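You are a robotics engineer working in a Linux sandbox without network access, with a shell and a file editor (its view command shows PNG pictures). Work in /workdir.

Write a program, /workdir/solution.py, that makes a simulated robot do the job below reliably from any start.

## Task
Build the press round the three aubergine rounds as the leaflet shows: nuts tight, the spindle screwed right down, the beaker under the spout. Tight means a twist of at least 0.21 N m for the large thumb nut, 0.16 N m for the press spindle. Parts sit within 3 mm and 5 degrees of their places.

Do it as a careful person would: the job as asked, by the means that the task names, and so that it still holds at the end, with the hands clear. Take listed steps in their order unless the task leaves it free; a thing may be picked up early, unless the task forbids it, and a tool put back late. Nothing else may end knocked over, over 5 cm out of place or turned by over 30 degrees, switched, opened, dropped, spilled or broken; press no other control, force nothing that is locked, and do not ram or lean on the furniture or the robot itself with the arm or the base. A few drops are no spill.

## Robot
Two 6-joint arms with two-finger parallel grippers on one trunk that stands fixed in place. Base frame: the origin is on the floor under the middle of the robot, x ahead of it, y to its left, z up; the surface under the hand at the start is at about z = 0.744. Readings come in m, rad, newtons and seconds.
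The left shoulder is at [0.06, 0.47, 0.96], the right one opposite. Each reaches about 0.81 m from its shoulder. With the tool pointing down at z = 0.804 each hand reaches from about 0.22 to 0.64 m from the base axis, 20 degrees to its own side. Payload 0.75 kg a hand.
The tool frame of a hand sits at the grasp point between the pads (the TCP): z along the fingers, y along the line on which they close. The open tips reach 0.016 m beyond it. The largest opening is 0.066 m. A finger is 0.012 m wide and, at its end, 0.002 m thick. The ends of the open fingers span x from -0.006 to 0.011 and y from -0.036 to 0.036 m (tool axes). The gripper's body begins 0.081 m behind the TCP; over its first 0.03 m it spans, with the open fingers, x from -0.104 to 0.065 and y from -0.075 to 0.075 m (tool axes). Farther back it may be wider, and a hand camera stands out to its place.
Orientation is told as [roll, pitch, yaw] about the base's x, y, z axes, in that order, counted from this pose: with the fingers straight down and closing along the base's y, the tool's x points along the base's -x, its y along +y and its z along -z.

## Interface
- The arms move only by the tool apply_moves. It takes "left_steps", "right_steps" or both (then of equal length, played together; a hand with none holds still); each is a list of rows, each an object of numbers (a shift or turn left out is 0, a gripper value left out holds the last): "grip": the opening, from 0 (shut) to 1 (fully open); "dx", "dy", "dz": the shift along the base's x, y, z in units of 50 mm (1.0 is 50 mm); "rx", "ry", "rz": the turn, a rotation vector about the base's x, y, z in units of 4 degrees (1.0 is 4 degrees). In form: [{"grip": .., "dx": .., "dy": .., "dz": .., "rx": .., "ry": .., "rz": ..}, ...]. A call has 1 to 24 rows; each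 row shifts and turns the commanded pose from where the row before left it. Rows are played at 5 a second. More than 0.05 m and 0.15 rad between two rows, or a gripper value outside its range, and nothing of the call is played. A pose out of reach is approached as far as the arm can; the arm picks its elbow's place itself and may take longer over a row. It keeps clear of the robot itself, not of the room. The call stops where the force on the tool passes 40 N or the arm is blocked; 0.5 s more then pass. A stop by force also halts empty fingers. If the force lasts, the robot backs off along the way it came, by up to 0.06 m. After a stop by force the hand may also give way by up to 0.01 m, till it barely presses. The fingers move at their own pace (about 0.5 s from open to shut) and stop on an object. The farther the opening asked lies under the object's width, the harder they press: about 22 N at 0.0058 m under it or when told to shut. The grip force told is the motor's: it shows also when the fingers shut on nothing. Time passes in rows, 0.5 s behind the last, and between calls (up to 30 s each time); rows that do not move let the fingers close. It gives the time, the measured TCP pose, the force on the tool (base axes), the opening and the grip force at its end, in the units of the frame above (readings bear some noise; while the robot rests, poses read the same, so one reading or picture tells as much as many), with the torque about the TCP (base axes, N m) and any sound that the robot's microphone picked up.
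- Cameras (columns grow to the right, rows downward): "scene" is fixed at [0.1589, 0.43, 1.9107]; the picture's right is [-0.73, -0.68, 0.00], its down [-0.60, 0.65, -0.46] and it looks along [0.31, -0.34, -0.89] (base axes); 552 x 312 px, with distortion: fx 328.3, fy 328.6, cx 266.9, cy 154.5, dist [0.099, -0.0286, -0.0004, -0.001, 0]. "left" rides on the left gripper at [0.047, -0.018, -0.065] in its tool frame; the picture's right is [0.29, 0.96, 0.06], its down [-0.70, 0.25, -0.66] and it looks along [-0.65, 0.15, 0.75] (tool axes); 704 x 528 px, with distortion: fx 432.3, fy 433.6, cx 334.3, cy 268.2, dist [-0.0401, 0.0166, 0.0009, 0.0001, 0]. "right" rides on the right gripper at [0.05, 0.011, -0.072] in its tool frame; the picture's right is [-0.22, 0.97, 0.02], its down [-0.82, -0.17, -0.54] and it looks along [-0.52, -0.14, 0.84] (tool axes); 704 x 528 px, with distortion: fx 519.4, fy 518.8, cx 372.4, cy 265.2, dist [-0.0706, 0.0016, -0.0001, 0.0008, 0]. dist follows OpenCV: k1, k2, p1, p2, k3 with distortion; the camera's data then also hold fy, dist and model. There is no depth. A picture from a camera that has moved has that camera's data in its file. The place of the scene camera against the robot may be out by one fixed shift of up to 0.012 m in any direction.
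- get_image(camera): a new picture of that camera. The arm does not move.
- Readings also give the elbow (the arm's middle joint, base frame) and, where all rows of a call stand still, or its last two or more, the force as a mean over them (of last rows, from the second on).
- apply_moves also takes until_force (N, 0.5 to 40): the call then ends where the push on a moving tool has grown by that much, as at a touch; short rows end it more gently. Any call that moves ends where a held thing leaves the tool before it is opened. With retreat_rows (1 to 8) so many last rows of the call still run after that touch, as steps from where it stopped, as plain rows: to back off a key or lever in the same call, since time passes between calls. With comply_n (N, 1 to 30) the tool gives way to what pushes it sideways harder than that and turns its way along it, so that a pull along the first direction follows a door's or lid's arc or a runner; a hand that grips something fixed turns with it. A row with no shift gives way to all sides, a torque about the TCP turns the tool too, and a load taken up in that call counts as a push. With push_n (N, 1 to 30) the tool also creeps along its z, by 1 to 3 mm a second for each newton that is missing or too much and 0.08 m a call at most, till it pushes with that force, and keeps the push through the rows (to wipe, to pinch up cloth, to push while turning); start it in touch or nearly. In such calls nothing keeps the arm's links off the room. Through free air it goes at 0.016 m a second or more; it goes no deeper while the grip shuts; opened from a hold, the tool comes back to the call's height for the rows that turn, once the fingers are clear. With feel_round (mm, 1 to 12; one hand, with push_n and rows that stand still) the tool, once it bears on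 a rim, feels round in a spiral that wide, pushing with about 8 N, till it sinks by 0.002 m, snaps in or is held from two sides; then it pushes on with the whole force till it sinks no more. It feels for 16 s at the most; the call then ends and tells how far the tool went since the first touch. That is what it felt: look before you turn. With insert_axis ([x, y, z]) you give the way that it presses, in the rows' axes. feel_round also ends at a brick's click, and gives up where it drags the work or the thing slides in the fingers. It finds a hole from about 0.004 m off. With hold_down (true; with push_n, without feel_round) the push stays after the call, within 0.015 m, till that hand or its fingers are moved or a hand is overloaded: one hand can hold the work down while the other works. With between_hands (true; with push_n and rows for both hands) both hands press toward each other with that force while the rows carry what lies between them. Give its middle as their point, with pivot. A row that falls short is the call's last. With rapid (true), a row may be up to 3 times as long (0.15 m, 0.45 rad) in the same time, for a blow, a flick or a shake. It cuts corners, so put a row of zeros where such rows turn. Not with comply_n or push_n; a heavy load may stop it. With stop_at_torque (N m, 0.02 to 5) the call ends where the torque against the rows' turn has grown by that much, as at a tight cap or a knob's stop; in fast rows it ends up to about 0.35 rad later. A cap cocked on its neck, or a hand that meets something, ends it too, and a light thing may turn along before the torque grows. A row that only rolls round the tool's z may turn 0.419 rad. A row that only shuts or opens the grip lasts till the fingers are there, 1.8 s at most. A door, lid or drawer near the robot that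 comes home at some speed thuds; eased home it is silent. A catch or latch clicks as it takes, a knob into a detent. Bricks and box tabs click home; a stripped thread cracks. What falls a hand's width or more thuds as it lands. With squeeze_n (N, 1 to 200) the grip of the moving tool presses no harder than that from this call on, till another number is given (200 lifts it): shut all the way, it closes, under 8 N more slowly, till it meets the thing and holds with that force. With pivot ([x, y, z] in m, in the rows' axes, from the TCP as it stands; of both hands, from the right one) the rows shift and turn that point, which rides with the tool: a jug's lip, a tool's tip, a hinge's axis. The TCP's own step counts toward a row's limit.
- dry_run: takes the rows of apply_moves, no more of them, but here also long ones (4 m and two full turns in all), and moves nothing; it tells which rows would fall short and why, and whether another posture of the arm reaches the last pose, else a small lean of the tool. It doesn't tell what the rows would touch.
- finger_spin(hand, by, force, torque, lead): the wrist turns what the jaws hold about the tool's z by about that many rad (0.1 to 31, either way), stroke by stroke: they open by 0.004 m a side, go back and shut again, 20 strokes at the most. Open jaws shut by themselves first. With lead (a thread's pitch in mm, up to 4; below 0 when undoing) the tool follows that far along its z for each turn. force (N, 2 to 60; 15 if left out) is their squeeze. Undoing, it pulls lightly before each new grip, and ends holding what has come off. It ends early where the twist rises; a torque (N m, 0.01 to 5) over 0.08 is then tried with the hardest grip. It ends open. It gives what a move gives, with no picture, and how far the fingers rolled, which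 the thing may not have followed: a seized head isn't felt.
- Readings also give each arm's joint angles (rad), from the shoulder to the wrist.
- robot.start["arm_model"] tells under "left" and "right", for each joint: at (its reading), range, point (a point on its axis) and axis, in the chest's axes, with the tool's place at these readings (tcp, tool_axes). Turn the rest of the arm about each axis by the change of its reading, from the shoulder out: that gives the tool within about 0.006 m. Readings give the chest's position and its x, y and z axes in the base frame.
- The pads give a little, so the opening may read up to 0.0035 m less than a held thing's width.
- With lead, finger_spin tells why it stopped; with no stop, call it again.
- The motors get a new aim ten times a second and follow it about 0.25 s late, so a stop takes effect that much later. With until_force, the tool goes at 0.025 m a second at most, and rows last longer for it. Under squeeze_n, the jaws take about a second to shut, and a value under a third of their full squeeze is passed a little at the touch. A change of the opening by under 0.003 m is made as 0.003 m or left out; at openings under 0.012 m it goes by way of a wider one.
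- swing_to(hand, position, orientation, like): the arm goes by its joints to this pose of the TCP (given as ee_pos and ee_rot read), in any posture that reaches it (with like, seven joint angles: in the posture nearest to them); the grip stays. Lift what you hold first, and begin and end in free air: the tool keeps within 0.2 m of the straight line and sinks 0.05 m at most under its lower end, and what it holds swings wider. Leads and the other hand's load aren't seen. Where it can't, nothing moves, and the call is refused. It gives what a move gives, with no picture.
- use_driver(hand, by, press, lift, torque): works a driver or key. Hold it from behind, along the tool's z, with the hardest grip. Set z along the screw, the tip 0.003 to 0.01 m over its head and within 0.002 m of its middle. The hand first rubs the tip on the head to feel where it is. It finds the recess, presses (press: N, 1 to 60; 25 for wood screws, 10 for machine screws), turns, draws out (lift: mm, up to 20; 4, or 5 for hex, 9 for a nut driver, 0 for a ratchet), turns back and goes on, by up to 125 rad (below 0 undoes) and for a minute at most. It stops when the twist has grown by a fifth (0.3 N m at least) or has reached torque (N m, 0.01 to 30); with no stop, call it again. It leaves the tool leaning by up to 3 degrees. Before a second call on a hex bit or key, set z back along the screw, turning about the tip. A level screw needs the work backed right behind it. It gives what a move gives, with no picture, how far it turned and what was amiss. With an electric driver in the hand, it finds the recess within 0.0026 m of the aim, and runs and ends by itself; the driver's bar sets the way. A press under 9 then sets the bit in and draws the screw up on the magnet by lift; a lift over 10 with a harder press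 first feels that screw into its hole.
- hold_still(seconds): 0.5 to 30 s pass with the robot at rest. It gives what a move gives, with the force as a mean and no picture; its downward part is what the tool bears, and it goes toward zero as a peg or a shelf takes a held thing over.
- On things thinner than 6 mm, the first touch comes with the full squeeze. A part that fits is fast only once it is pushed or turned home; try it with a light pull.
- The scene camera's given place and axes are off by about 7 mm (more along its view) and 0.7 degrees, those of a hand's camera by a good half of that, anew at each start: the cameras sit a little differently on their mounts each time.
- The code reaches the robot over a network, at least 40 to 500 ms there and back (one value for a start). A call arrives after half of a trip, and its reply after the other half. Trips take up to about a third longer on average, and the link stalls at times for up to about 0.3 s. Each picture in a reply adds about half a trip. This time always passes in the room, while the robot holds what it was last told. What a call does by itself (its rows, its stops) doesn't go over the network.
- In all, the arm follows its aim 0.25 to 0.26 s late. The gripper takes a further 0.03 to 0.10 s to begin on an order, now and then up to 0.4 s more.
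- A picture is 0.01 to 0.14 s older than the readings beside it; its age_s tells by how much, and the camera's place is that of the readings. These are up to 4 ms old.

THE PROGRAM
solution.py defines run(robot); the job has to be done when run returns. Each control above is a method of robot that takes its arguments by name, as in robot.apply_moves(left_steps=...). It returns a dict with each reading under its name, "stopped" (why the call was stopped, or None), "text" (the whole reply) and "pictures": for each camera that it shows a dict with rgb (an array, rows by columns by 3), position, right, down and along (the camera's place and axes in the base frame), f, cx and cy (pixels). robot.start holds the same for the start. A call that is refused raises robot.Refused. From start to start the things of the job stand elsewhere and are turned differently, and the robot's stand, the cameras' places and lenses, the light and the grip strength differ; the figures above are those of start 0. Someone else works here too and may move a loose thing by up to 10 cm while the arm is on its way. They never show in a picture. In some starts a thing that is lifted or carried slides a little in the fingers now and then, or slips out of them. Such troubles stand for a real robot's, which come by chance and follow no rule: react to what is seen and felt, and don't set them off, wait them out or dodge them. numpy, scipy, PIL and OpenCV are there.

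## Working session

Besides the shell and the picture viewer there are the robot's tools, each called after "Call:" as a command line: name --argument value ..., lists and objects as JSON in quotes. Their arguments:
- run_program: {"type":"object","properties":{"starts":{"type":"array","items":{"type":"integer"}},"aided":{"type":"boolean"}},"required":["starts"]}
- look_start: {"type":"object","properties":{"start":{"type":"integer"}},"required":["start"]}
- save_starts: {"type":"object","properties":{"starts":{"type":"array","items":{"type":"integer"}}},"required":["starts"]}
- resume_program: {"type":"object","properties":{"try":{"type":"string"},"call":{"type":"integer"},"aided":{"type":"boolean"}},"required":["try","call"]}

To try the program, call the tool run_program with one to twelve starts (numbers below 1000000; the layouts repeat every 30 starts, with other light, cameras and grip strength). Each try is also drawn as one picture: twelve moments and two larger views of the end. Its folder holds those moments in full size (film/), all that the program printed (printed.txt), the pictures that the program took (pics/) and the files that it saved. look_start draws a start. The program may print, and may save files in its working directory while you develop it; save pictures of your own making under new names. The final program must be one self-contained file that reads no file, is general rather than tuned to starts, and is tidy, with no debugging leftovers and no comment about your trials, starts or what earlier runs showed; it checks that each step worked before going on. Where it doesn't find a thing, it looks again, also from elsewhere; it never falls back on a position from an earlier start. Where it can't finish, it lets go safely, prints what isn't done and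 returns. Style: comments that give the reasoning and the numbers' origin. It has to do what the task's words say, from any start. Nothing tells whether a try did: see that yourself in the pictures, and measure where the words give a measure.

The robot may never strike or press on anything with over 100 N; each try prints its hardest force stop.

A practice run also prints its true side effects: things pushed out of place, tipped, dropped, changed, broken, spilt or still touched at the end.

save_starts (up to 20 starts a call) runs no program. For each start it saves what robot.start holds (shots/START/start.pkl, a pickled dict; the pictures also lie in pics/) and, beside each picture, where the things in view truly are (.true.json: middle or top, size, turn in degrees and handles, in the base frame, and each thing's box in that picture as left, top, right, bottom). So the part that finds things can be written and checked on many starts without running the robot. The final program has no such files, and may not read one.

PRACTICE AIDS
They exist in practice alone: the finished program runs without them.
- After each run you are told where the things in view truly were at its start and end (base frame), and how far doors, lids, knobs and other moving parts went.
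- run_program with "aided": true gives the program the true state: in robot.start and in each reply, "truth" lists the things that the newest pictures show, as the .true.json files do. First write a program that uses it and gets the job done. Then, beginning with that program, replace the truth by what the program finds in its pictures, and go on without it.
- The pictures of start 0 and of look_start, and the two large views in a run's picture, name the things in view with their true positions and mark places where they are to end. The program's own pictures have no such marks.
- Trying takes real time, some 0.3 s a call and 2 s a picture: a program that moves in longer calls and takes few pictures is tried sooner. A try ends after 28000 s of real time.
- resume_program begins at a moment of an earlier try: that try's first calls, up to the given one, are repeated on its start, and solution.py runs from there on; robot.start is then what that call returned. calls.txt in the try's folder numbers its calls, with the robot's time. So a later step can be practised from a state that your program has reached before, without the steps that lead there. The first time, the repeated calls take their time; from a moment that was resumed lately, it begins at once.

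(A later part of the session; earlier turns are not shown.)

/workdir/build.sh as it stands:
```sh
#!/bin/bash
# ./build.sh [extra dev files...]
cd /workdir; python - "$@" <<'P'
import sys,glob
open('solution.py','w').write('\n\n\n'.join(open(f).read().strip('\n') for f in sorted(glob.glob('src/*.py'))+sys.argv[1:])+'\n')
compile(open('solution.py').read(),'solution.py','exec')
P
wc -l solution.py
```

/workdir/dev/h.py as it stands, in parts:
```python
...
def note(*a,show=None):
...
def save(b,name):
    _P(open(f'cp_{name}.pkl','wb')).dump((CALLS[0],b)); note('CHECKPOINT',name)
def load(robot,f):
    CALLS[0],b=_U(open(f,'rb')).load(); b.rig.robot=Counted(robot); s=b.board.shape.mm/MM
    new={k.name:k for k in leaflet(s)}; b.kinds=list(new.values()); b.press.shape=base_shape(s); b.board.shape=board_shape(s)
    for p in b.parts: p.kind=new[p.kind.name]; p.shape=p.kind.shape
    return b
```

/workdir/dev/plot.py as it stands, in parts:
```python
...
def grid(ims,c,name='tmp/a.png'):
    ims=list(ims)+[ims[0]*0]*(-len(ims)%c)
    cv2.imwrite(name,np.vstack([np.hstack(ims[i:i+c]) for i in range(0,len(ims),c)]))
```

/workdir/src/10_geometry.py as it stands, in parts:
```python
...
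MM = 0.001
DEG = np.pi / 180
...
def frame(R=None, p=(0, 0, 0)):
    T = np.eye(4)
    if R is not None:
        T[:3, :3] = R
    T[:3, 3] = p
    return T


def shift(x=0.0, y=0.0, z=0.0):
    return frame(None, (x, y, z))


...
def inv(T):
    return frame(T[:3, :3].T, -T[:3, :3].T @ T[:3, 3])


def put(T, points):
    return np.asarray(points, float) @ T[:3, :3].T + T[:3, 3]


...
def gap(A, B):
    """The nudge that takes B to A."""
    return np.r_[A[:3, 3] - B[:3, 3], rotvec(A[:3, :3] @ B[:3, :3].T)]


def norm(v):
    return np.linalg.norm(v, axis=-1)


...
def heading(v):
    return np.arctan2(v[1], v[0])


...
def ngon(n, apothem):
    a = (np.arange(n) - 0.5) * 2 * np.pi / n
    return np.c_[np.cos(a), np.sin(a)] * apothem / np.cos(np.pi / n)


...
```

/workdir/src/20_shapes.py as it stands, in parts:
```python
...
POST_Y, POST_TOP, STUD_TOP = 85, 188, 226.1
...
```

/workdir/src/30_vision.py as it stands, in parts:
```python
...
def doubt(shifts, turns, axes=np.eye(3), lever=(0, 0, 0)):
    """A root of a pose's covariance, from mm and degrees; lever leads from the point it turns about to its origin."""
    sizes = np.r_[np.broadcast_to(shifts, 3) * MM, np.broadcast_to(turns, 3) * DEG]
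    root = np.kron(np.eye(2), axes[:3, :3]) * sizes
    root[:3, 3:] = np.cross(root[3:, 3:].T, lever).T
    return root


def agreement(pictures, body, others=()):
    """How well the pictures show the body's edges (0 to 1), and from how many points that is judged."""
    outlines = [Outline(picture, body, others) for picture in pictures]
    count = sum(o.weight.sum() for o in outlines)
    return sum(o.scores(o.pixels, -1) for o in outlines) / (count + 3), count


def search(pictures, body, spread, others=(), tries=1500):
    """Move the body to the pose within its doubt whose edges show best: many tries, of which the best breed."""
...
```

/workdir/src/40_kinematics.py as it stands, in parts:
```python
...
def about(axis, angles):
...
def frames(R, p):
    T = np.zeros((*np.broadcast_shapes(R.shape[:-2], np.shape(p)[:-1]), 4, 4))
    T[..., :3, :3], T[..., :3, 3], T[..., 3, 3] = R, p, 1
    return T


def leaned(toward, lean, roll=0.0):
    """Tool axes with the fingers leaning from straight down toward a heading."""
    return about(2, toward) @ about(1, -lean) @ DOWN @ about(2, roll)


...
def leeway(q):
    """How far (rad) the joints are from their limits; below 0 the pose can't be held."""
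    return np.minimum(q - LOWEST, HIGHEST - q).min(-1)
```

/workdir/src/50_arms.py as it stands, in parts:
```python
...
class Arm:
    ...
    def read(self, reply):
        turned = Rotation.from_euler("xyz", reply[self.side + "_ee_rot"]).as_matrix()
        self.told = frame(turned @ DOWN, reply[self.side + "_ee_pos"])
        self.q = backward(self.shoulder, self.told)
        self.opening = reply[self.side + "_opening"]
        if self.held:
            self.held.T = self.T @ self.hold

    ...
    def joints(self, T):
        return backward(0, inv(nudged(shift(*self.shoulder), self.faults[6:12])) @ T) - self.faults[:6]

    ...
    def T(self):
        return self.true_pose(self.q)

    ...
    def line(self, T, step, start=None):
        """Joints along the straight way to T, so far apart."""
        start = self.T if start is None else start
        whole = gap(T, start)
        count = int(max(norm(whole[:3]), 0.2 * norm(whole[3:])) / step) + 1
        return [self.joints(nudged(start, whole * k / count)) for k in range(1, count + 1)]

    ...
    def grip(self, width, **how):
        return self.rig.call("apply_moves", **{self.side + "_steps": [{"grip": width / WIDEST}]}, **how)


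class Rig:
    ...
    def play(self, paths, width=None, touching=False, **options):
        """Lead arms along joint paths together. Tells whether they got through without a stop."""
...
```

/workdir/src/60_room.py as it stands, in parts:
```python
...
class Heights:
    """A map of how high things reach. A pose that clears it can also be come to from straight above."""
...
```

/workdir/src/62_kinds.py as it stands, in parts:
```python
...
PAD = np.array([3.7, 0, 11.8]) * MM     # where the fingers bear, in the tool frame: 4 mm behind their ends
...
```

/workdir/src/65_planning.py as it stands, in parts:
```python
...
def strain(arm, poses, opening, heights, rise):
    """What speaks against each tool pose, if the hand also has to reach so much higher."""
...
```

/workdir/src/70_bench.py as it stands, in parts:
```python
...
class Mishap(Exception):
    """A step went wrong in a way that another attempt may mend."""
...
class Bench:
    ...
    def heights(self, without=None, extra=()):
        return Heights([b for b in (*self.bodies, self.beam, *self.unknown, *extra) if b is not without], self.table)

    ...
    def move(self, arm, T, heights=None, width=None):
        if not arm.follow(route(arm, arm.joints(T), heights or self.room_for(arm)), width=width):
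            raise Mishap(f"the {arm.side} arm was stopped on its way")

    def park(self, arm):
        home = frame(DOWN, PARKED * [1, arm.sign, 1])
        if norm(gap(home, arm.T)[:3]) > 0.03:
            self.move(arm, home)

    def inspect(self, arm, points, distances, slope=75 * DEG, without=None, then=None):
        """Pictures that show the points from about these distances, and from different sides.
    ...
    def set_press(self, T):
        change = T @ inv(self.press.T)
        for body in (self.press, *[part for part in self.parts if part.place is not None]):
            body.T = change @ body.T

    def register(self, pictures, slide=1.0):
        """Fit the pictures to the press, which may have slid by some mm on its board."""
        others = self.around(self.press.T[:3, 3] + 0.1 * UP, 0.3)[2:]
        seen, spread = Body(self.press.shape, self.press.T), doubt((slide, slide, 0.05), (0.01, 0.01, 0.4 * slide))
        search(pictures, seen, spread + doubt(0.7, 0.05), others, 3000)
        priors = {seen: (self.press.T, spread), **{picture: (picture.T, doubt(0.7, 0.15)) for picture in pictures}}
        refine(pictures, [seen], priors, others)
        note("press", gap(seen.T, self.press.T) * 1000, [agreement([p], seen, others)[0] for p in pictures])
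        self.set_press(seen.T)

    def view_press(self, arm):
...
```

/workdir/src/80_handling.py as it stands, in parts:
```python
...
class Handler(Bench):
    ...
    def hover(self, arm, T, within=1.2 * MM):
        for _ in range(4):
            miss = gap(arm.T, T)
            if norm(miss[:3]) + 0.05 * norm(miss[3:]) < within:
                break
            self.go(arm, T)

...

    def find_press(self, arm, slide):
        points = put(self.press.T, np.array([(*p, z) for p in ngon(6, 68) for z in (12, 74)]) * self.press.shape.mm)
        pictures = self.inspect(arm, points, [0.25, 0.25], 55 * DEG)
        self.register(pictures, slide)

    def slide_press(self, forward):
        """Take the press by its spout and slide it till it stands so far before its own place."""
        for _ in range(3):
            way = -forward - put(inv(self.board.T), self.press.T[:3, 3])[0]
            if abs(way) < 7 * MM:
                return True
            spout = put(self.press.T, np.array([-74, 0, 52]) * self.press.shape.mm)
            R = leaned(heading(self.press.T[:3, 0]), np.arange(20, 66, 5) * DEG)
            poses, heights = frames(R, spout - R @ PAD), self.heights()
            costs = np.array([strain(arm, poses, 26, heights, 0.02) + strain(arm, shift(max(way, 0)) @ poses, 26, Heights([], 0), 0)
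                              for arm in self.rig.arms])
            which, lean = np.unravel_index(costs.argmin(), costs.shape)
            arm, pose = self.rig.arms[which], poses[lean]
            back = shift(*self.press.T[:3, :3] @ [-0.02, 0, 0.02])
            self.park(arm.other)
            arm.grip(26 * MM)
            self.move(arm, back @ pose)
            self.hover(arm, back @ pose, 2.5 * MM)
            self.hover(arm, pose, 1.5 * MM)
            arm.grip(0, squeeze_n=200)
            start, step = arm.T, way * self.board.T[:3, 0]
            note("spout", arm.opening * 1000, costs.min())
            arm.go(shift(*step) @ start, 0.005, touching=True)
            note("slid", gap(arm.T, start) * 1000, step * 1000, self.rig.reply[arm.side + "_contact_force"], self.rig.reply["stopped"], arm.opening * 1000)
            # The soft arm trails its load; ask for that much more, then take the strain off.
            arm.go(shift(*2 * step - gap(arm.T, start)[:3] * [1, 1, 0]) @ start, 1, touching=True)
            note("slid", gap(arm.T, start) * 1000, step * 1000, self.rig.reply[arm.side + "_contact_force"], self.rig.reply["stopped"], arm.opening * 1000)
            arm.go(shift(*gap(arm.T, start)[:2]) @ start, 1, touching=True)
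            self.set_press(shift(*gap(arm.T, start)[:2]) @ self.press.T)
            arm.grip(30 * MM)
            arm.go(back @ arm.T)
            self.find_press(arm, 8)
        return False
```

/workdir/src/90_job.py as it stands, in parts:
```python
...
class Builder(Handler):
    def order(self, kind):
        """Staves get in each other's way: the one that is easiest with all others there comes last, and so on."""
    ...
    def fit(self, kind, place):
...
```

View /workdir/runs/015_start0/film.png

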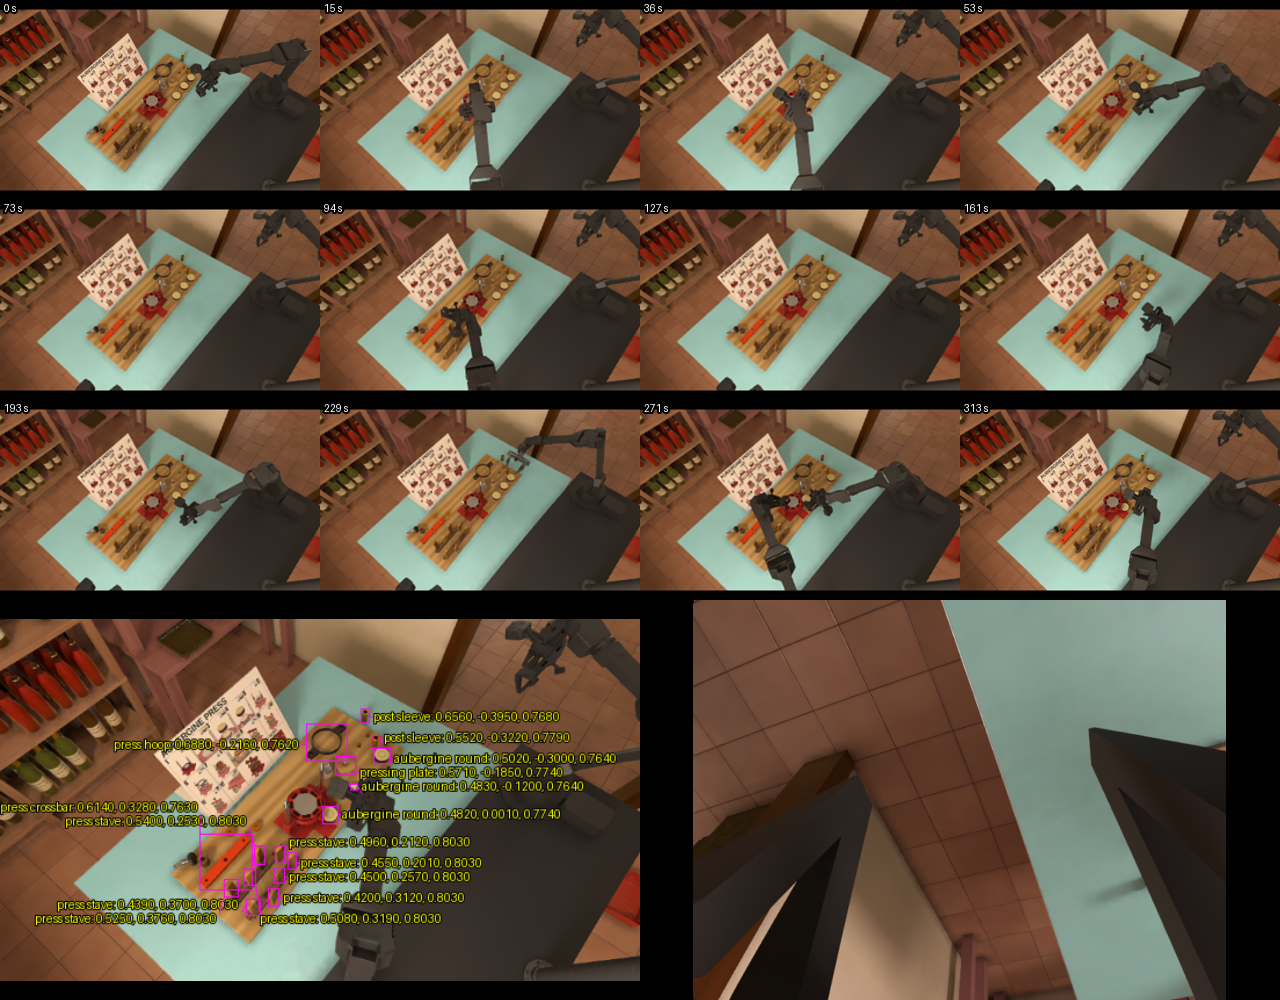

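```bash
cd /workdir && python - <<'E'
import re
s=open('src/80_handling.py').read()
i=s.index('    def find_press(self')
s=s[:i]+'''    def find_press(self, arm, slide):
        points = put(self.press.T, np.array([(*p, z) for p in ngon(6, 68) for z in (12, 74)]) * self.press.shape.mm)
        self.register(self.inspect(arm, points, [0.25, 0.25], 55 * DEG), slide)

    def press_offset(self):
        """How far the press stands before its own place."""
        return -put(inv(self.board.T), self.press.T[:3, 3])[0]

    def handhold(self, arm, point, headings, step):
        """The cost and the tool pose of the best grip on a point of the press (mm), to slide it by a step."""
        toward, lean = (grid.ravel() * DEG for grid in np.meshgrid(headings, np.arange(20, 76, 5)))
        R = leaned(heading(self.press.T[:3, 0]) + toward, lean)
        poses = frames(R, put(self.press.T, np.multiply(point, self.press.shape.mm)) - R @ PAD)
        cost = strain(arm, poses, 30, self.heights(), 0.02) + strain(arm, shift(*step) @ poses, 30, Heights([], 0), 0)
        cost += np.cos(toward)      # from the side, a finger gets behind what it pulls
        return cost.min(), poses[cost.argmin()]

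    def slide_press(self, grips, step):
        for arm, pose in grips.items():
            arm.grip(30 * MM)
            self.move(arm, pose @ shift(z=-0.04))
            self.hover(arm, pose, 2.5 * MM)
        for arm in grips:
            arm.grip(0, squeeze_n=200)
        starts, done = {arm: arm.T for arm in grips}, 0 * step
        # The soft arms trail their load: ask for that much more, and then take the strain off.
        for more, pace in ((1, 0.006), (2, 1), (0, 1)):
            aim = done + more * (step - done)
            self.rig.play({arm: arm.line(shift(*aim) @ T, pace) for arm, T in starts.items()}, touching=True)
            done = np.mean([gap(arm.T, T)[:3] for arm, T in starts.items()], 0) * [1, 1, 0]
            note("slid", done * 1000, step * 1000, [(self.rig.reply[arm.side + "_contact_force"], arm.opening) for arm in grips])
            if self.rig.reply["stopped"]:
                break
        self.set_press(shift(*done) @ self.press.T)
        for arm in grips:
            arm.grip(36 * MM)
        self.rig.play({arm: arm.line(arm.T @ shift(z=-0.05), 0.015) for arm in grips})
        self.park(arm.other)
        self.find_press(arm, 8)

    def pull_press(self, offset):
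        """Draw the press forward by its posts: the hands can't reach between them where it stands."""
        for _ in range(3):
            step = (self.press_offset() - offset) * self.board.T[:3, 0]
            if norm(step) < 8 * MM:
                return
            grips = {}
            for arm in self.rig.arms:
                headings = -arm.sign * np.arange(30, 71, 10)
                # The grip is tried just before the post, since the heights know no way round it.
                before = np.array([0, arm.sign * POST_Y, 105]) - 18 * about(2, headings[2] * DEG)[:, 0]
                pose = self.handhold(arm, before, headings, step)[1]
                grips[arm] = frame(pose[:3, :3], put(self.press.T, np.multiply([0, arm.sign * POST_Y, 100], self.press.shape.mm)))
                note("pull", arm.side, pose[:3, 2], leeway(arm.joints(grips[arm])))
            self.slide_press(grips, step)
'''
open('src/80_handling.py','w').write(s)
s=open('src/70_bench.py').read()
s=s.replace('''        note("press", gap(seen.T, self.press.T) * 1000, [agreement([p], seen, others)[0] for p in pictures])
        self.set_press(seen.T)
''','''        note("press", gap(seen.T, self.press.T) * 1000, [agreement([p], seen, others)[0] for p in pictures], *[gap(p.T, priors[p][0]) * 1000 for p in pictures])
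        if agreement(pictures, seen, others)[0] > 0.3:
            self.set_press(seen.T)
        elif slide < 30:
            for picture in pictures:
                picture.T = priors[picture][0]
            self.register(pictures, 4 * slide)
        else:
            raise Mishap("the press is not to be seen")
''').replace("search(pictures, seen, spread + doubt(0.7, 0.05), others, 3000)","search(pictures, seen, spread + doubt(0.7, 0.05), others, int(1500 + 400 * slide))")
open('src/70_bench.py','w').write(s)
E
cat > dev/r2.py <<'E'
def run(robot):
    b=load(robot,'/workdir/runs/015_start0/cp_survey.pkl')
    try:
        b.pull_press(90*b.press.shape.mm); save(b,'slid')
        for k in b.kinds[:6]:
            for i,pl in enumerate(b.order(k)):
                b.fit(k,pl); save(b,k.name.split()[-1]+str(i))
    except Exception as e:
        note(traceback.format_exc()); print(repr(e))
E
./build.sh dev/h.py dev/r2.py; sed -n 58,66p runs/015_start0/calls.txt; ls -la runs/015_start0/*.pkl
```

```text
1779 solution.py
58 119.1 s apply_moves
59 119.2 s get_image
60 121.8 s apply_moves
61 121.9 s get_image
62 126.7 s apply_moves
63 143.9 s apply_moves
64 149.3 s apply_moves
65 150.4 s apply_moves
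66 151.8 s apply_moves
-rw-r--r-- 1 agent agent 36732523 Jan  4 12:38 runs/015_start0/cp_slid.pkl
-rw-r--r-- 1 agent agent 36732358 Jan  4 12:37 runs/015_start0/cp_survey.pkl
```

Call:
resume_program --try "015_start0" --call 62 --aided true

```text
start 0: the program ran to its end; ended at 1079 s after 451 calls; force stops 0; side effects: ap base was pushed out of place; ap stave is still touched; picture: runs/016_start0/film.png
truly, at the start (base frame, m): aubergine round middle [0.483, -0.12, 0.764], turned -15.0 degrees; aubergine round middle [0.494, -0.216, 0.764], turned -85.0 degrees; aubergine round middle [0.502, -0.3, 0.764], turned -85.0 degrees; post sleeve middle [0.552, -0.322, 0.779], turned 158.0 degrees; post sleeve middle [0.656, -0.395, 0.768], turned 140.0 degrees; press hoop middle [0.688, -0.216, 0.762], turned -90.0 degrees; press stave middle [0.455, 0.201, 0.803], turned 95.0 degrees; press stave middle [0.45, 0.257, 0.803], turned 95.0 degrees; press stave middle [0.42, 0.312, 0.803], turned 110.0 degrees; press stave middle [0.44, 0.37, 0.803], turned -85.0 degrees; press stave middle [0.496, 0.212, 0.803], turned 90.0 degrees; press stave middle [0.54, 0.253, 0.803], turned 114.0 degrees; press stave middle [0.508, 0.319, 0.803], turned 92.0 degrees; press stave middle [0.525, 0.376, 0.803], turned 103.0 degrees; pressing plate middle [0.571, -0.185, 0.774], turned 66.0 degrees; press crossbar middle [0.614, 0.328, 0.763], turned -85.0 degrees
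truly, at the end (base frame, m): aubergine round middle [0.472, 0.033, 0.851], turned -99.0 degrees; aubergine round middle [0.472, 0.032, 0.834], turned -20.0 degrees; aubergine round middle [0.473, 0.032, 0.867], turned 12.0 degrees; post sleeve middle [0.464, 0.111, 0.839], turned 83.0 degrees; post sleeve middle [0.479, -0.048, 0.839], turned 145.0 degrees; press hoop middle [0.473, 0.032, 0.869], turned -85.0 degrees; press stave middle [0.455, 0.201, 0.803], turned 95.0 degrees; press stave middle [0.44, 0.081, 0.934], turned -146.0 degrees; press stave middle [0.42, 0.312, 0.803], turned 110.0 degrees; press stave middle [0.44, 0.37, 0.803], turned -85.0 degrees; press stave middle [0.5, 0.066, 0.857], turned 140.0 degrees; press stave middle [0.505, 0.005, 0.857], turned 50.0 degrees; press stave middle [0.508, 0.319, 0.803], turned 92.0 degrees; press stave middle [0.515, 0.036, 0.857], turned 97.0 degrees; pressing plate middle [0.571, -0.185, 0.774], turned 66.0 degrees; press crossbar middle [0.614, 0.328, 0.763], turned -85.0 degrees
Refused('row 1 steps farther than a row can; nothing moved')
```

```bash
cd /workdir; grep -v ' press \[' runs/016_start0/log.txt | cut -c1-220; grep ' press \[' runs/016_start0/log.txt | head -8
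```

```text
62 104s pull left [ 0.29 -0.41 -0.87] 0.405 
62 104s pull right [ 0.21  0.45 -0.87] 0.212 
72 139s slid [-81.69  -7.96   0.  ] [-84.56  -8.07  -0.01] [([17.3, -10.5, -6.6], 0.0147), ([19.6, 16.3, -7.1], 0.0147)] 
73 143s slid [-84.43  -8.13   0.  ] [-84.56  -8.07  -0.01] [([16.9, -12.3, -8.0], 0.0147), ([17.2, 15.1, -6.0], 0.0147)] 
74 146s slid [-84.4   -8.16   0.  ] [-84.56  -8.07  -0.01] [([-10.8, 8.2, 0.1], 0.0147), ([-13.5, -10.6, 0.2], 0.0147)] 
83 166s CHECKPOINT slid 
83 166s plan aubergine round right 2.643 54.506 [ 0.61  0.   -0.79] [ 0.43 -0.43 -0.79] False 
83 166s plan aubergine round right 2.709 54.506 [ 0.61  0.   -0.79] [-0.31  0.53 -0.79] False 
83 167s plan aubergine round right 3.442 54.506 [ 0.61  0.   -0.79] [ 0.31 -0.52 -0.79] False 
87 174s located aubergine round [0.66 0.67] [-0.35  0.28 -0.28  3.02  3.25  3.22] v0087.jpg
87 175s plan aubergine round right 2.593 54.506 [ 0.61  0.   -0.79] [ 0.31 -0.52 -0.8 ] False 
90 180s at grasp [-0.64  0.2  -0.48 -1.74  3.46  2.99] 
91 183s gripped 53.100 54.506 [ 0.71  1.94 -0.66  4.46  1.11  0.53] 
101 216s measured 0.672 [ 1.3   0.05 -0.37 20.47  5.96 -6.92] v0101.jpg
111 235s measured 0.674 [-0.3   0.36  0.23 -4.51 -3.98  7.06] v0111.jpg
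112 237s placed [-0.18  0.16  0.79  4.5  -2.65  1.86] 
122 261s checked 0.763 0.684 0.099 v0122.jpg
122 261s CHECKPOINT round0 
122 261s plan aubergine round right 2.578 54.506 [ 0.61  0.   -0.79] [-0.    0.61 -0.79] False 
122 261s plan aubergine round right 2.599 54.506 [ 0.61  0.   -0.79] [ 0.31 -0.52 -0.79] False 
130 281s located aubergine round [0.64 0.66] [-0.26  0.27 -0.32 -0.85 -1.17  0.9 ] v0130.jpg
130 281s plan aubergine round right 2.572 54.506 [ 0.61  0.   -0.79] [-0.    0.61 -0.8 ] False 
134 292s at grasp [ 0.24 -0.06  1.11 -1.22 -6.02  2.87] 
135 296s gripped 52.700 54.506 [ 1.75  0.4   1.33  0.85 -5.77 -1.04] 
144 330s measured 0.685 [ 0.88 -0.72  0.63 -9.71 -6.29  3.91] v0144.jpg
153 347s measured 0.684 [ 0.    0.36  0.01 -0.44 -0.36  0.63] v0153.jpg
158 355s placed [-0.15  0.55  0.32  2.96 -0.12 -0.95] 
167 377s checked 0.656 0.476 0.230 v0167.jpg
167 377s CHECKPOINT round1 
167 377s plan aubergine round right 2.039 54.506 [-0.61  0.   -0.79] [ 0.   -0.61 -0.8 ] False 
175 395s located aubergine round [0.61 0.68] [-0.07 -0.13 -0.35 -2.8  -1.55 -5.54] v0175.jpg
175 395s plan aubergine round right 2.053 54.506 [-0.61  0.   -0.79] [ 0.   -0.61 -0.79] False 
179 403s at grasp [-0.51 -0.16 -0.31 -1.32  0.47 -0.61] 
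180 406s gripped 52.700 54.506 [-0.74 -0.57 -1.41 -1.36  0.3   1.17] 
189 446s measured 0.653 [  0.09   0.09  -2.12  -7.3  -11.61  18.98] v0189.jpg
202 484s measured 0.584 [ 0.24  0.63  1.   -5.71 23.81 -9.85] v0202.jpg
206 491s placed [ 0.93  0.31 -0.01  1.23  1.03  1.85] 
218 523s checked 0.692 1.091 0.224 v0218.jpg
218 523s CHECKPOINT round2 
218 523s plan sleeve right 4.664 24.434 [ 0.87  0.   -0.5 ] [ 0.43  0.75 -0.5 ] False 
218 523s plan sleeve right 3.740 24.434 [ 0.87  0.   -0.5 ] [ 0.    0.87 -0.5 ] False 
227 547s located sleeve [0.7  0.65] [ 0.27  0.2  -0.93  0.02  0.63 -0.1 ] v0227.jpg
227 548s plan sleeve right 3.737 24.434 [ 0.87  0.   -0.5 ] [ 0.    0.87 -0.5 ] False 
233 558s at grasp [-0.84  0.31  0.33 -0.9   0.18 -3.36] 
234 560s gripped 22.300 24.434 [ 1.22  0.11  0.18 -1.62 -2.59 -2.47] 
243 599s measured 0.493 [ 0.84 -1.59 -1.01 -5.04 -4.42  3.51] v0243.jpg
254 621s measured 0.495 [ -0.93   1.34   0.33 -21.75  -8.42  21.81] v0254.jpg
255 628s peck [0. 0.] [ 1.58  1.04 -0.33] [3.1 7.6 7. ] 
256 634s peck [0. 0.] [ -1.31  -0.04 -11.52] [ 7.6 17.4  3.3] 
257 649s placed [ 0.49 -0.02  1.75 10.01  3.67 -6.43] 
266 671s checked 0.652 0.749 0.404 v0266.jpg
266 671s CHECKPOINT sleeve0 
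266 671s plan sleeve right 1.662 24.434 [ 0.61  0.   -0.79] [ 0.31  0.52 -0.8 ] False 
274 690s located sleeve [0.65 0.67] [ 0.17  0.41 -0.45 -1.39  0.52 -2.13] v0274.jpg
274 690s plan sleeve right 1.660 24.434 [ 0.61  0.   -0.79] [ 0.31  0.52 -0.8 ] False 
278 700s at grasp [ 0.34  0.03  0.13 -0.09 -0.24 -2.58] 
279 701s gripped 23.500 24.434 [ 0.34  0.14  0.13 -0.93 -1.89  1.22] 
286 725s measured 0.535 [ -0.02  -0.14  -0.95 -11.8    1.23   5.41] v0286.jpg
298 748s measured 0.559 [ 0.15  0.01 -0.55 -3.32 -1.66  1.43] v0298.jpg
299 752s peck [0. 0.] [-0.52  0.52 -5.36] [3.3 3.  4.6] 
300 760s placed [ 0.03 -0.2  -0.47 -2.68 -0.96  1.32] 
308 780s checked 0.660 0.587 0.166 v0308.jpg
308 780s CHECKPOINT sleeve1 
308 781s plan hoop right 7.751 3.759 [-0.3  -0.53 -0.79] [ 0.31  0.52 -0.8 ] False 
316 800s located hoop [0.66 0.67] [-0.43 -0.13  0.36  6.52  5.49  1.  ] v0316.jpg
316 800s plan hoop right 7.727 3.759 [-0.3  -0.53 -0.79] [ 0.3   0.53 -0.79] False 
322 812s at grasp [ 1.77  0.17  0.82  0.01 -6.53 -3.72] 
323 816s gripped 4.100 3.759 [ 1.36  0.23  0.63  0.25 -1.91 -4.53] 
332 853s measured 0.621 [  1.56  -0.15   0.28 -20.91  -4.28  11.53] v0332.jpg
342 875s measured 0.576 [-0.09  0.4  -0.49 -0.22  0.04  1.44] v0342.jpg
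343 881s peck [0. 0.] [ 0.78  1.11 -0.57] [1.6 1.7 6.5] 
344 887s peck [0. 0.] [-0.34  0.84 -4.96] [2.4 3.8 4. ] 
345 894s placed [ 0.31  0.32 -1.52  1.48  6.18 -1.59] 
353 912s checked 0.641 0.878 0.156 v0353.jpg
353 912s CHECKPOINT hoop0 
353 913s plan stave left 1.942 24.434 [ 0.5   0.   -0.87] [ 0.5   0.01 -0.87] False 
353 913s plan stave left 1.356 24.434 [ 0.5   0.   -0.87] [ 0.5   0.03 -0.86] False 
353 913s plan stave left 4.490 24.434 [ 0.5   0.   -0.87] [-0.49 -0.05 -0.87] False 
353 913s plan stave left 1.161 24.434 [ 0.5   0.   -0.87] [ 0.46  0.21 -0.86] False 
353 913s plan stave left 1.967 24.434 [-0.5   0.   -0.87] [-0.48 -0.11 -0.87] False 
353 913s plan stave left 1.994 24.434 [ 0.5   0.   -0.87] [ 0.51  0.05 -0.86] False 
353 913s plan stave left 2.008 24.434 [-0.5   0.   -0.87] [ 0.5   0.04 -0.87] False 
353 913s plan stave left 2.050 24.434 [ 0.5   0.   -0.87] [ 0.47  0.18 -0.86] False 
358 927s located stave [0.67 0.68] [ -0.17  -0.05  -0.31   0.41   0.34 -26.6 ] v0358.jpg
358 928s plan stave left 1.157 24.434 [ 0.5   0.   -0.87] [ 0.46  0.2  -0.86] False 
364 938s at grasp [ 0.16  0.4  -0.07  0.06 -1.67  3.01] 
365 940s gripped 23.500 24.434 [-0.04  0.19 -0.27  0.9   0.83 -0.  ] 
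373 968s measured 0.601 [  0.08  -0.25  -0.56 -35.38   0.66 -57.79] v0373.jpg
387 999s measured 0.558 [ 0.6   0.56 -0.65 21.17  2.18 47.64] v0387.jpg
388 1003s peck [0. 0.] [-1.   -0.39 -4.36] [ 5.  -2.5  4. ] 
389 1006s placed [-0.95 -0.19  0.59 -1.75  0.17 -4.67] 
398 1027s checked 0.548 1.416 0.887 v0398.jpg
398 1027s CHECKPOINT stave0 
398 1027s plan stave left 9.488 11.277 [ 0.   -0.5  -0.87] [ 0.01 -0.5  -0.86] False 
398 1027s plan stave left 9.511 11.277 [ 0.   -0.5  -0.87] [ 0.04 -0.5  -0.86] False 
398 1028s plan stave left 8.745 11.277 [ 0.   -0.5  -0.87] [ 0.05 -0.5  -0.87] False 
398 1028s plan stave left 8.710 11.277 [ 0.   -0.5  -0.87] [ 0.11 -0.48 -0.87] False 
398 1028s plan stave left 9.538 11.277 [ 0.   -0.5  -0.87] [ 0.06 -0.5  -0.87] False 
398 1028s plan stave left 8.725 11.277 [ 0.   -0.5  -0.87] [-0.05  0.49 -0.87] False 
398 1028s plan stave left 8.761 11.277 [ 0.   -0.5  -0.87] [-0.17  0.47 -0.86] False 
406 1047s located stave [0.7  0.56] [ 0.13  0.47 -0.43 -0.27  2.93  4.21] v0406.jpg
406 1047s plan stave left 8.698 11.277 [ 0.   -0.5  -0.87] [ 0.11 -0.48 -0.87] False 
410 1056s at grasp [ 1.01  0.53 -0.03  3.79 -1.2  -1.8 ] 
411 1058s gripped 10.300 11.277 [ 0.92  0.83 -0.73  3.47  0.54  0.23] 
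418 1081s measured 0.557 [-1.33 -0.8  -0.88 22.32 -7.18 35.22] v0418.jpg
432 1127s measured 0.498 [  0.36   1.77   0.14 -18.81   0.85  -5.82] v0432.jpg
433 1132s peck [0. 0.] [ 0.89 -0.75 -3.32] [ 3.4 -2.2  4.8] 
434 1135s placed [ 0.2  -0.23  0.64 -2.52 -2.25  0.72] 
442 1157s checked 0.623 1.105 0.000 v0442.jpg
442 1157s CHECKPOINT stave1 
442 1157s plan stave left 2.748 11.277 [ 0.   -0.26 -0.97] [ 0.01 -0.26 -0.97] False 
442 1157s plan stave left 2.769 11.277 [ 0.   -0.26 -0.97] [ 0.02 -0.26 -0.97] False 
442 1157s plan stave left 2.788 11.277 [ 0.   -0.26 -0.97] [ 0.03 -0.26 -0.97] False 
442 1157s plan stave left 3.582 11.277 [ 0.   -0.26 -0.97] [ 0.04 -0.26 -0.97] False 
442 1157s plan stave left 2.755 11.277 [ 0.   -0.26 -0.97] [ 0.03 -0.26 -0.96] False 
442 1157s plan stave left 2.749 11.277 [ 0.   -0.26 -0.97] [ 0.09 -0.24 -0.97] False 
450 1178s located stave [0.69 0.67] [  0.09  -0.46  -0.25   3.17   0.23 -30.76] v0450.jpg
450 1178s plan stave left 2.747 11.277 [ 0.   -0.26 -0.97] [-0.   -0.26 -0.97] False 
455 1189s at grasp [ 0.37 -0.23  0.22 -0.39 -0.79  1.02] 
456 1191s gripped 10.300 11.277 [ 1.07 -0.73  1.42 -3.59 -3.58 -2.23] 
464 1218s measured 0.615 [  1.05   0.63   0.23  -5.51  -0.79 -24.99] v0464.jpg
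476 1248s measured 0.584 [-0.36 -0.02  0.19 10.87 -3.56 41.92] v0476.jpg
477 1253s peck [0. 0.] [ 0.67 -0.38 -6.46] [ 1.9 -0.8  4.9] 
478 1256s placed [-0.28  0.   -0.74  1.96 -3.04 -1.29] 
486 1274s checked 0.537 0.585 0.000 v0486.jpg
486 1274s CHECKPOINT stave2 
486 1274s plan stave left 5.776 24.434 [-0.61  0.   -0.79] [ 0.61  0.04 -0.79] False 
486 1274s plan stave left 4.223 24.434 [-0.61  0.   -0.79] [-0.6  -0.06 -0.8 ] False 
486 1275s plan stave left 2.685 24.434 [ 0.61  0.   -0.79] [ 0.62  0.06 -0.79] False 
486 1275s plan stave left 2.674 24.434 [ 0.61  0.   -0.79] [-0.61 -0.07 -0.79] False 
486 1275s plan stave left 4.430 24.434 [ 0.61  0.   -0.79] [ 0.57  0.21 -0.79] False 
494 1296s located stave [0.63 0.62] [ 0.34 -0.01 -0.7   3.02  0.82 -8.58] v0494.jpg
494 1296s plan stave left 2.684 24.434 [ 0.61  0.   -0.79] [-0.61 -0.06 -0.79] False 
500 1306s at grasp [ 0.31  0.38  1.1   1.75 -0.71 -1.42] 
501 1308s gripped 23.500 24.434 [0.02 0.47 0.61 1.64 1.29 0.58] 
511 1380s measured 0.249 [ 18.66  -5.45 -18.32  57.43 253.79 -49.38] v0511.jpg
512 1385s Traceback (most recent call last):
  File "solution.py", line 1777, in run
    b.fit(k,pl); save(b,k.name.split()[-1]+str(i))
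    ~~~~~^^^^^^
  File "solution.py", line 1710, in fit
    self.insert(leg.arm, place)
    ~~~~~~~~~~~^^^^^^^^^^^^^^^^
  File "solution.py", line 1568, in insert
    self.hover(arm, tool(clear, kind.aside))
    ~~~~~~~~~~^^^^^^^^^^^^^^^^^^^^^^^^^^^^^^
  File "solution.py", line 1460, in hover
    self.go(arm, T)
    ~~~~~~~^^^^^^^^
  File "solution.py", line 1452, in go
    if not arm.go(T, step, **how):
           ~~~~~~^^^^^^^^^^^^^^^^
  File "solution.py", line 840, in go
    return self.follow(path + path[-1:], **how)
           ~~~~~~~~~~~^^^^^^^^^^^^^^^^^^^^^^^^^
  File "solution.py", line 836, in follow
    return self.rig.play({self: path}, **how)
           ~~~~~~~~~~~~~^^^^^^^^^^^^^^^^^^^^^
  File "solution.py", line 868, in play
    reply = self.call("apply_moves", **{k: steps[first:first + 24] for k, steps in rows.items()}, **options)
  File "solution.py", line 852, in call
    reply = getattr(self.robot, control)(**arguments)
  File "solution.py", line 1746, in f
    out=getattr(s.r,k)(**a); CALLS[0]+=1
           ~~~~~~~~~~~~^^
Refused: row 1 steps farther than a row can; nothing moved
 
83 166s press [ 0.48  0.72 -0.   -0.01  0.    2.54] [0.66 0.66] [ 0.03 -0.2  -0.02  1.65 -0.37  0.38] [-0.04  0.19  0.21 -0.04 -0.02 -0.6 ] 
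101 216s press [-0.23 -0.2   0.    0.01 -0.02 -1.83] [0.67 0.7  0.67] [ 0.    0.2  -0.22 -0.15  2.55  0.32] [ 0.16  0.57 -0.08 -2.29  0.88 -1.59] [-0.05 -0.67  0.1   1.54  0.75  0.57] 
111 235s press [ 0.2  -0.22  0.    0.02 -0.02  0.46] [0.64 0.68 0.58] [-0.15  0.01 -0.21  0.97  2.    0.79] [ 0.27  0.58 -0.49 -3.47  2.1  -0.97] [-0.22 -0.48  0.3   1.03 -1.28 -0.76] 
122 260s press [-0.2  -0.67  0.    0.03 -0.02  1.6 ] [0.68 0.61] [-0.12  0.13 -0.52 -3.64  2.71  0.58] [ 0.22  0.2   0.51 -1.1   0.21 -1.04] 
144 329s press [ 0.05  0.55  0.    0.01 -0.02 -0.9 ] [0.65 0.7  0.64] [-0.22  0.12 -0.16 -0.72  1.99  1.09] [ 0.03  0.19 -0.35 -2.35  1.53 -1.3 ] [ 0.17 -0.58  0.09  0.25  0.12 -1.14] 
153 347s press [-0.06  0.05  0.    0.01 -0.04  0.51] [0.66 0.7  0.58] [-0.19  0.22 -0.08  0.15  2.34  1.09] [ 0.47  0.13 -0.42 -1.72  2.6  -1.16] [-0.24 -0.37  0.41 -0.65  1.16 -0.82] 
167 377s press [-0.09 -0.22  0.    0.01 -0.02 -2.93] [0.66 0.71] [-0.17  0.08 -0.34 -1.49  2.05  0.5 ] [ 0.21  0.03 -0.01  0.87  1.19 -0.63] 
189 445s press [-0.07  0.32  0.    0.   -0.02  1.12] [0.68 0.58 0.66] [ 0.2   0.18 -0.51 -2.47  2.82 -1.1 ] [-0.16  0.44  0.16  0.89  0.4   0.17] [-0.   -0.77  0.12  1.01  0.97  0.82] 
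```

```bash
cd /workdir && python - <<'E'
import cv2,numpy as np
ims=[cv2.imread(f'runs/016_start0/v{n:04d}.jpg') for n in (511,476,432)]
cv2.imwrite('tmp/a.png',cv2.resize(np.vstack(ims),None,fx=.8,fy=.8,interpolation=cv2.INTER_AREA))
E
du -sh runs; df -h . | tail -1
```

```text
1.1G	runs
/dev/vda        252G  2.6G   79G   4% /
```

View /workdir/tmp/a.png

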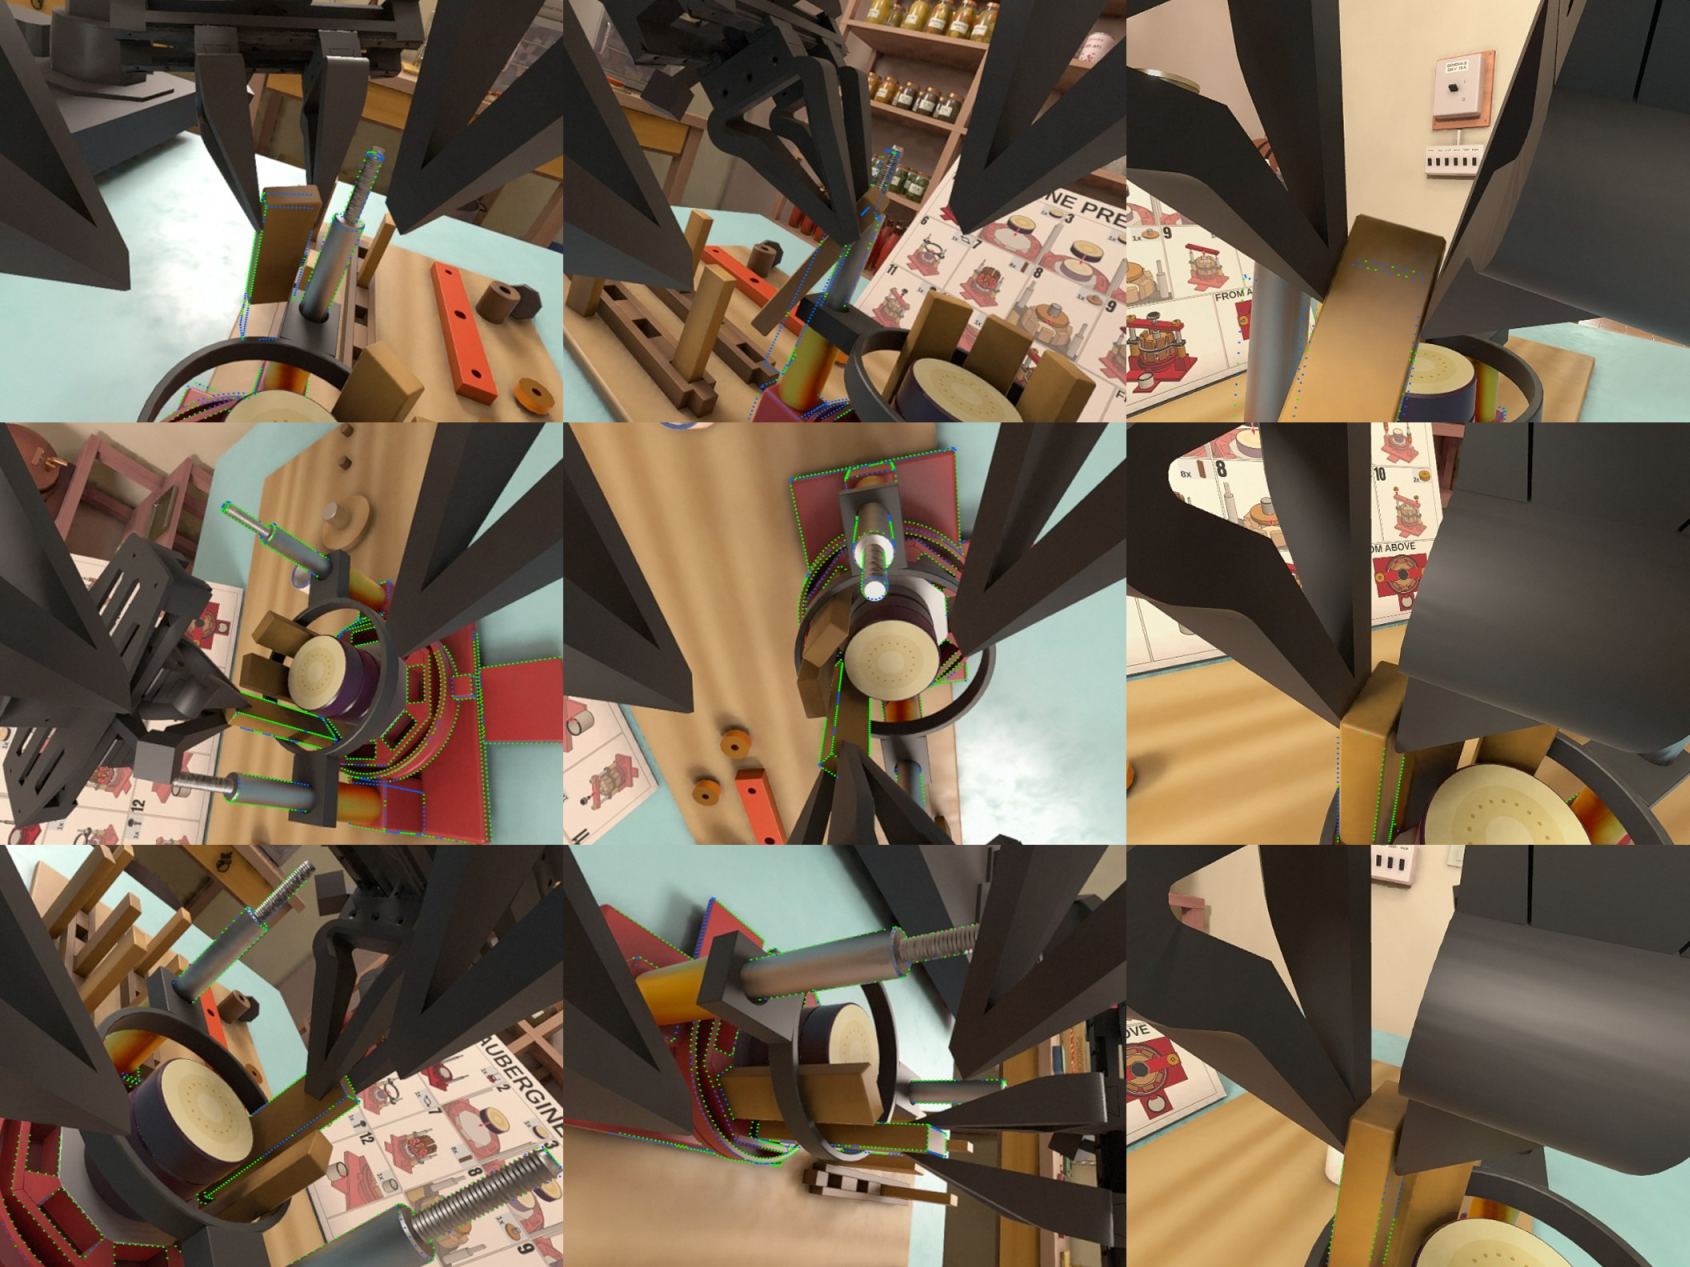

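```bash
cd /workdir && grep stave runs/016_start0/truth.txt | awk '$1>=494' | python -c "
import sys
last={}
for l in sys.stdin:
    n,d=l.split(' ',1); d=eval(d)
    k=tuple(d['centre'])
    if k not in last: print(n,d)
    last[k]=1
" | cut -c1-400; tail -16 runs/016_start0/calls.txt; ls runs/016_start0/pics | tail -5; cut -d' ' -f2- runs/016_start0/truth.txt | python -c "
import sys
seen={}
for l in sys.stdin:
    d=eval(l); seen.setdefault(d['name'],d)
for d in seen.values(): print(d)"
```

```text
494 {'name': 'press stave', 'centre': [0.455, 0.201, 0.803], 'size': [0.024, 0.011, 0.094], 'yaw': 95.0, 'tilt': 0, 'foot_top_z': [0.756, 0.85]}
494 {'name': 'press stave', 'centre': [0.45, 0.257, 0.803], 'size': [0.024, 0.011, 0.094], 'yaw': 95.0, 'tilt': 0, 'foot_top_z': [0.756, 0.85]}
494 {'name': 'press stave', 'centre': [0.42, 0.312, 0.803], 'size': [0.024, 0.011, 0.094], 'yaw': 110.0, 'tilt': 0, 'foot_top_z': [0.756, 0.85]}
494 {'name': 'press stave', 'centre': [0.44, 0.37, 0.803], 'size': [0.024, 0.011, 0.094], 'yaw': -85.0, 'tilt': 0, 'foot_top_z': [0.756, 0.85]}
494 {'name': 'press stave', 'centre': [0.5, 0.066, 0.857], 'size': [0.024, 0.011, 0.094], 'yaw': 140.0, 'tilt': 0, 'foot_top_z': [0.81, 0.904]}
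494 {'name': 'press stave', 'centre': [0.505, 0.005, 0.857], 'size': [0.024, 0.011, 0.094], 'yaw': 50.0, 'tilt': 0, 'foot_top_z': [0.81, 0.904]}
494 {'name': 'press stave', 'centre': [0.508, 0.319, 0.803], 'size': [0.024, 0.011, 0.094], 'yaw': 92.0, 'tilt': 0, 'foot_top_z': [0.756, 0.85]}
494 {'name': 'press stave', 'centre': [0.515, 0.036, 0.857], 'size': [0.024, 0.011, 0.094], 'yaw': 97.0, 'tilt': 0, 'foot_top_z': [0.81, 0.904]}
501 {'name': 'press stave', 'centre': [0.45, 0.258, 0.803], 'size': [0.024, 0.011, 0.094], 'yaw': 95.0, 'tilt': 0, 'foot_top_z': [0.756, 0.85]}
502 {'name': 'press stave', 'centre': [0.45, 0.257, 0.826], 'size': [0.024, 0.011, 0.094], 'yaw': 95.0, 'tilt': 0, 'foot_top_z': [0.779, 0.873]}
503 {'name': 'press stave', 'centre': [0.414, 0.262, 0.987], 'size': [0.024, 0.011, 0.094], 'yaw': 97.0, 'tilt': 2, 'foot_top_z': [0.94, 1.035]}
504 {'name': 'press stave', 'centre': [0.443, 0.111, 1.003], 'size': [0.024, 0.011, 0.094], 'yaw': -151.0, 'tilt': 11, 'foot_top_z': [0.954, 1.052]}
505 {'name': 'press stave', 'centre': [0.437, 0.113, 0.902], 'size': [0.024, 0.011, 0.094], 'yaw': -151.0, 'tilt': 23, 'foot_top_z': [0.854, 0.949]}
506 {'name': 'press stave', 'centre': [0.437, 0.112, 0.901], 'size': [0.024, 0.011, 0.094], 'yaw': -151.0, 'tilt': 23, 'foot_top_z': [0.853, 0.949]}
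512 {'name': 'press stave', 'centre': [0.439, 0.081, 0.934], 'size': [0.024, 0.011, 0.094], 'yaw': -146.0, 'tilt': 17, 'foot_top_z': [0.886, 0.983]}
497 1046.1 s apply_moves
498 1047.1 s apply_moves
499 1048.0 s apply_moves
500 1049.6 s apply_moves
501 1050.5 s apply_moves
502 1052.1 s apply_moves
503 1054.7 s apply_moves
504 1060.1 s apply_moves
505 1062.2 s apply_moves
506 1067.4 s apply_moves
507 1067.5 s get_image
508 1072.9 s apply_moves
509 1074.8 s apply_moves
510 1074.9 s get_image
511 1075.0 s get_image
512 1078.5 s apply_moves
563_right.png
566_right.json
566_right.png
567_left.json
567_left.png
{'name': 'aubergine round', 'centre': [0.483, -0.12, 0.764], 'size': [0.055, 0.055, 0.017], 'yaw': -15.0, 'tilt': 0, 'foot_top_z': [0.756, 0.773]}
{'name': 'post sleeve', 'centre': [0.552, -0.322, 0.779], 'size': [0.024, 0.024, 0.047], 'yaw': 158.0, 'tilt': 0, 'foot_top_z': [0.756, 0.803]}
{'name': 'press hoop', 'centre': [0.688, -0.216, 0.762], 'size': [0.188, 0.111, 0.013], 'yaw': -90.0, 'tilt': 0, 'foot_top_z': [0.756, 0.769]}
{'name': 'press stave', 'centre': [0.455, 0.201, 0.803], 'size': [0.024, 0.011, 0.094], 'yaw': 95.0, 'tilt': 0, 'foot_top_z': [0.756, 0.85]}
{'name': 'pressing plate', 'centre': [0.571, -0.185, 0.774], 'size': [0.07, 0.07, 0.038], 'yaw': 66.0, 'tilt': 0, 'foot_top_z': [0.756, 0.793]}
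{'name': 'press crossbar', 'centre': [0.614, 0.328, 0.763], 'size': [0.194, 0.03, 0.015], 'yaw': -85.0, 'tilt': 0, 'foot_top_z': [0.756, 0.771]}
```

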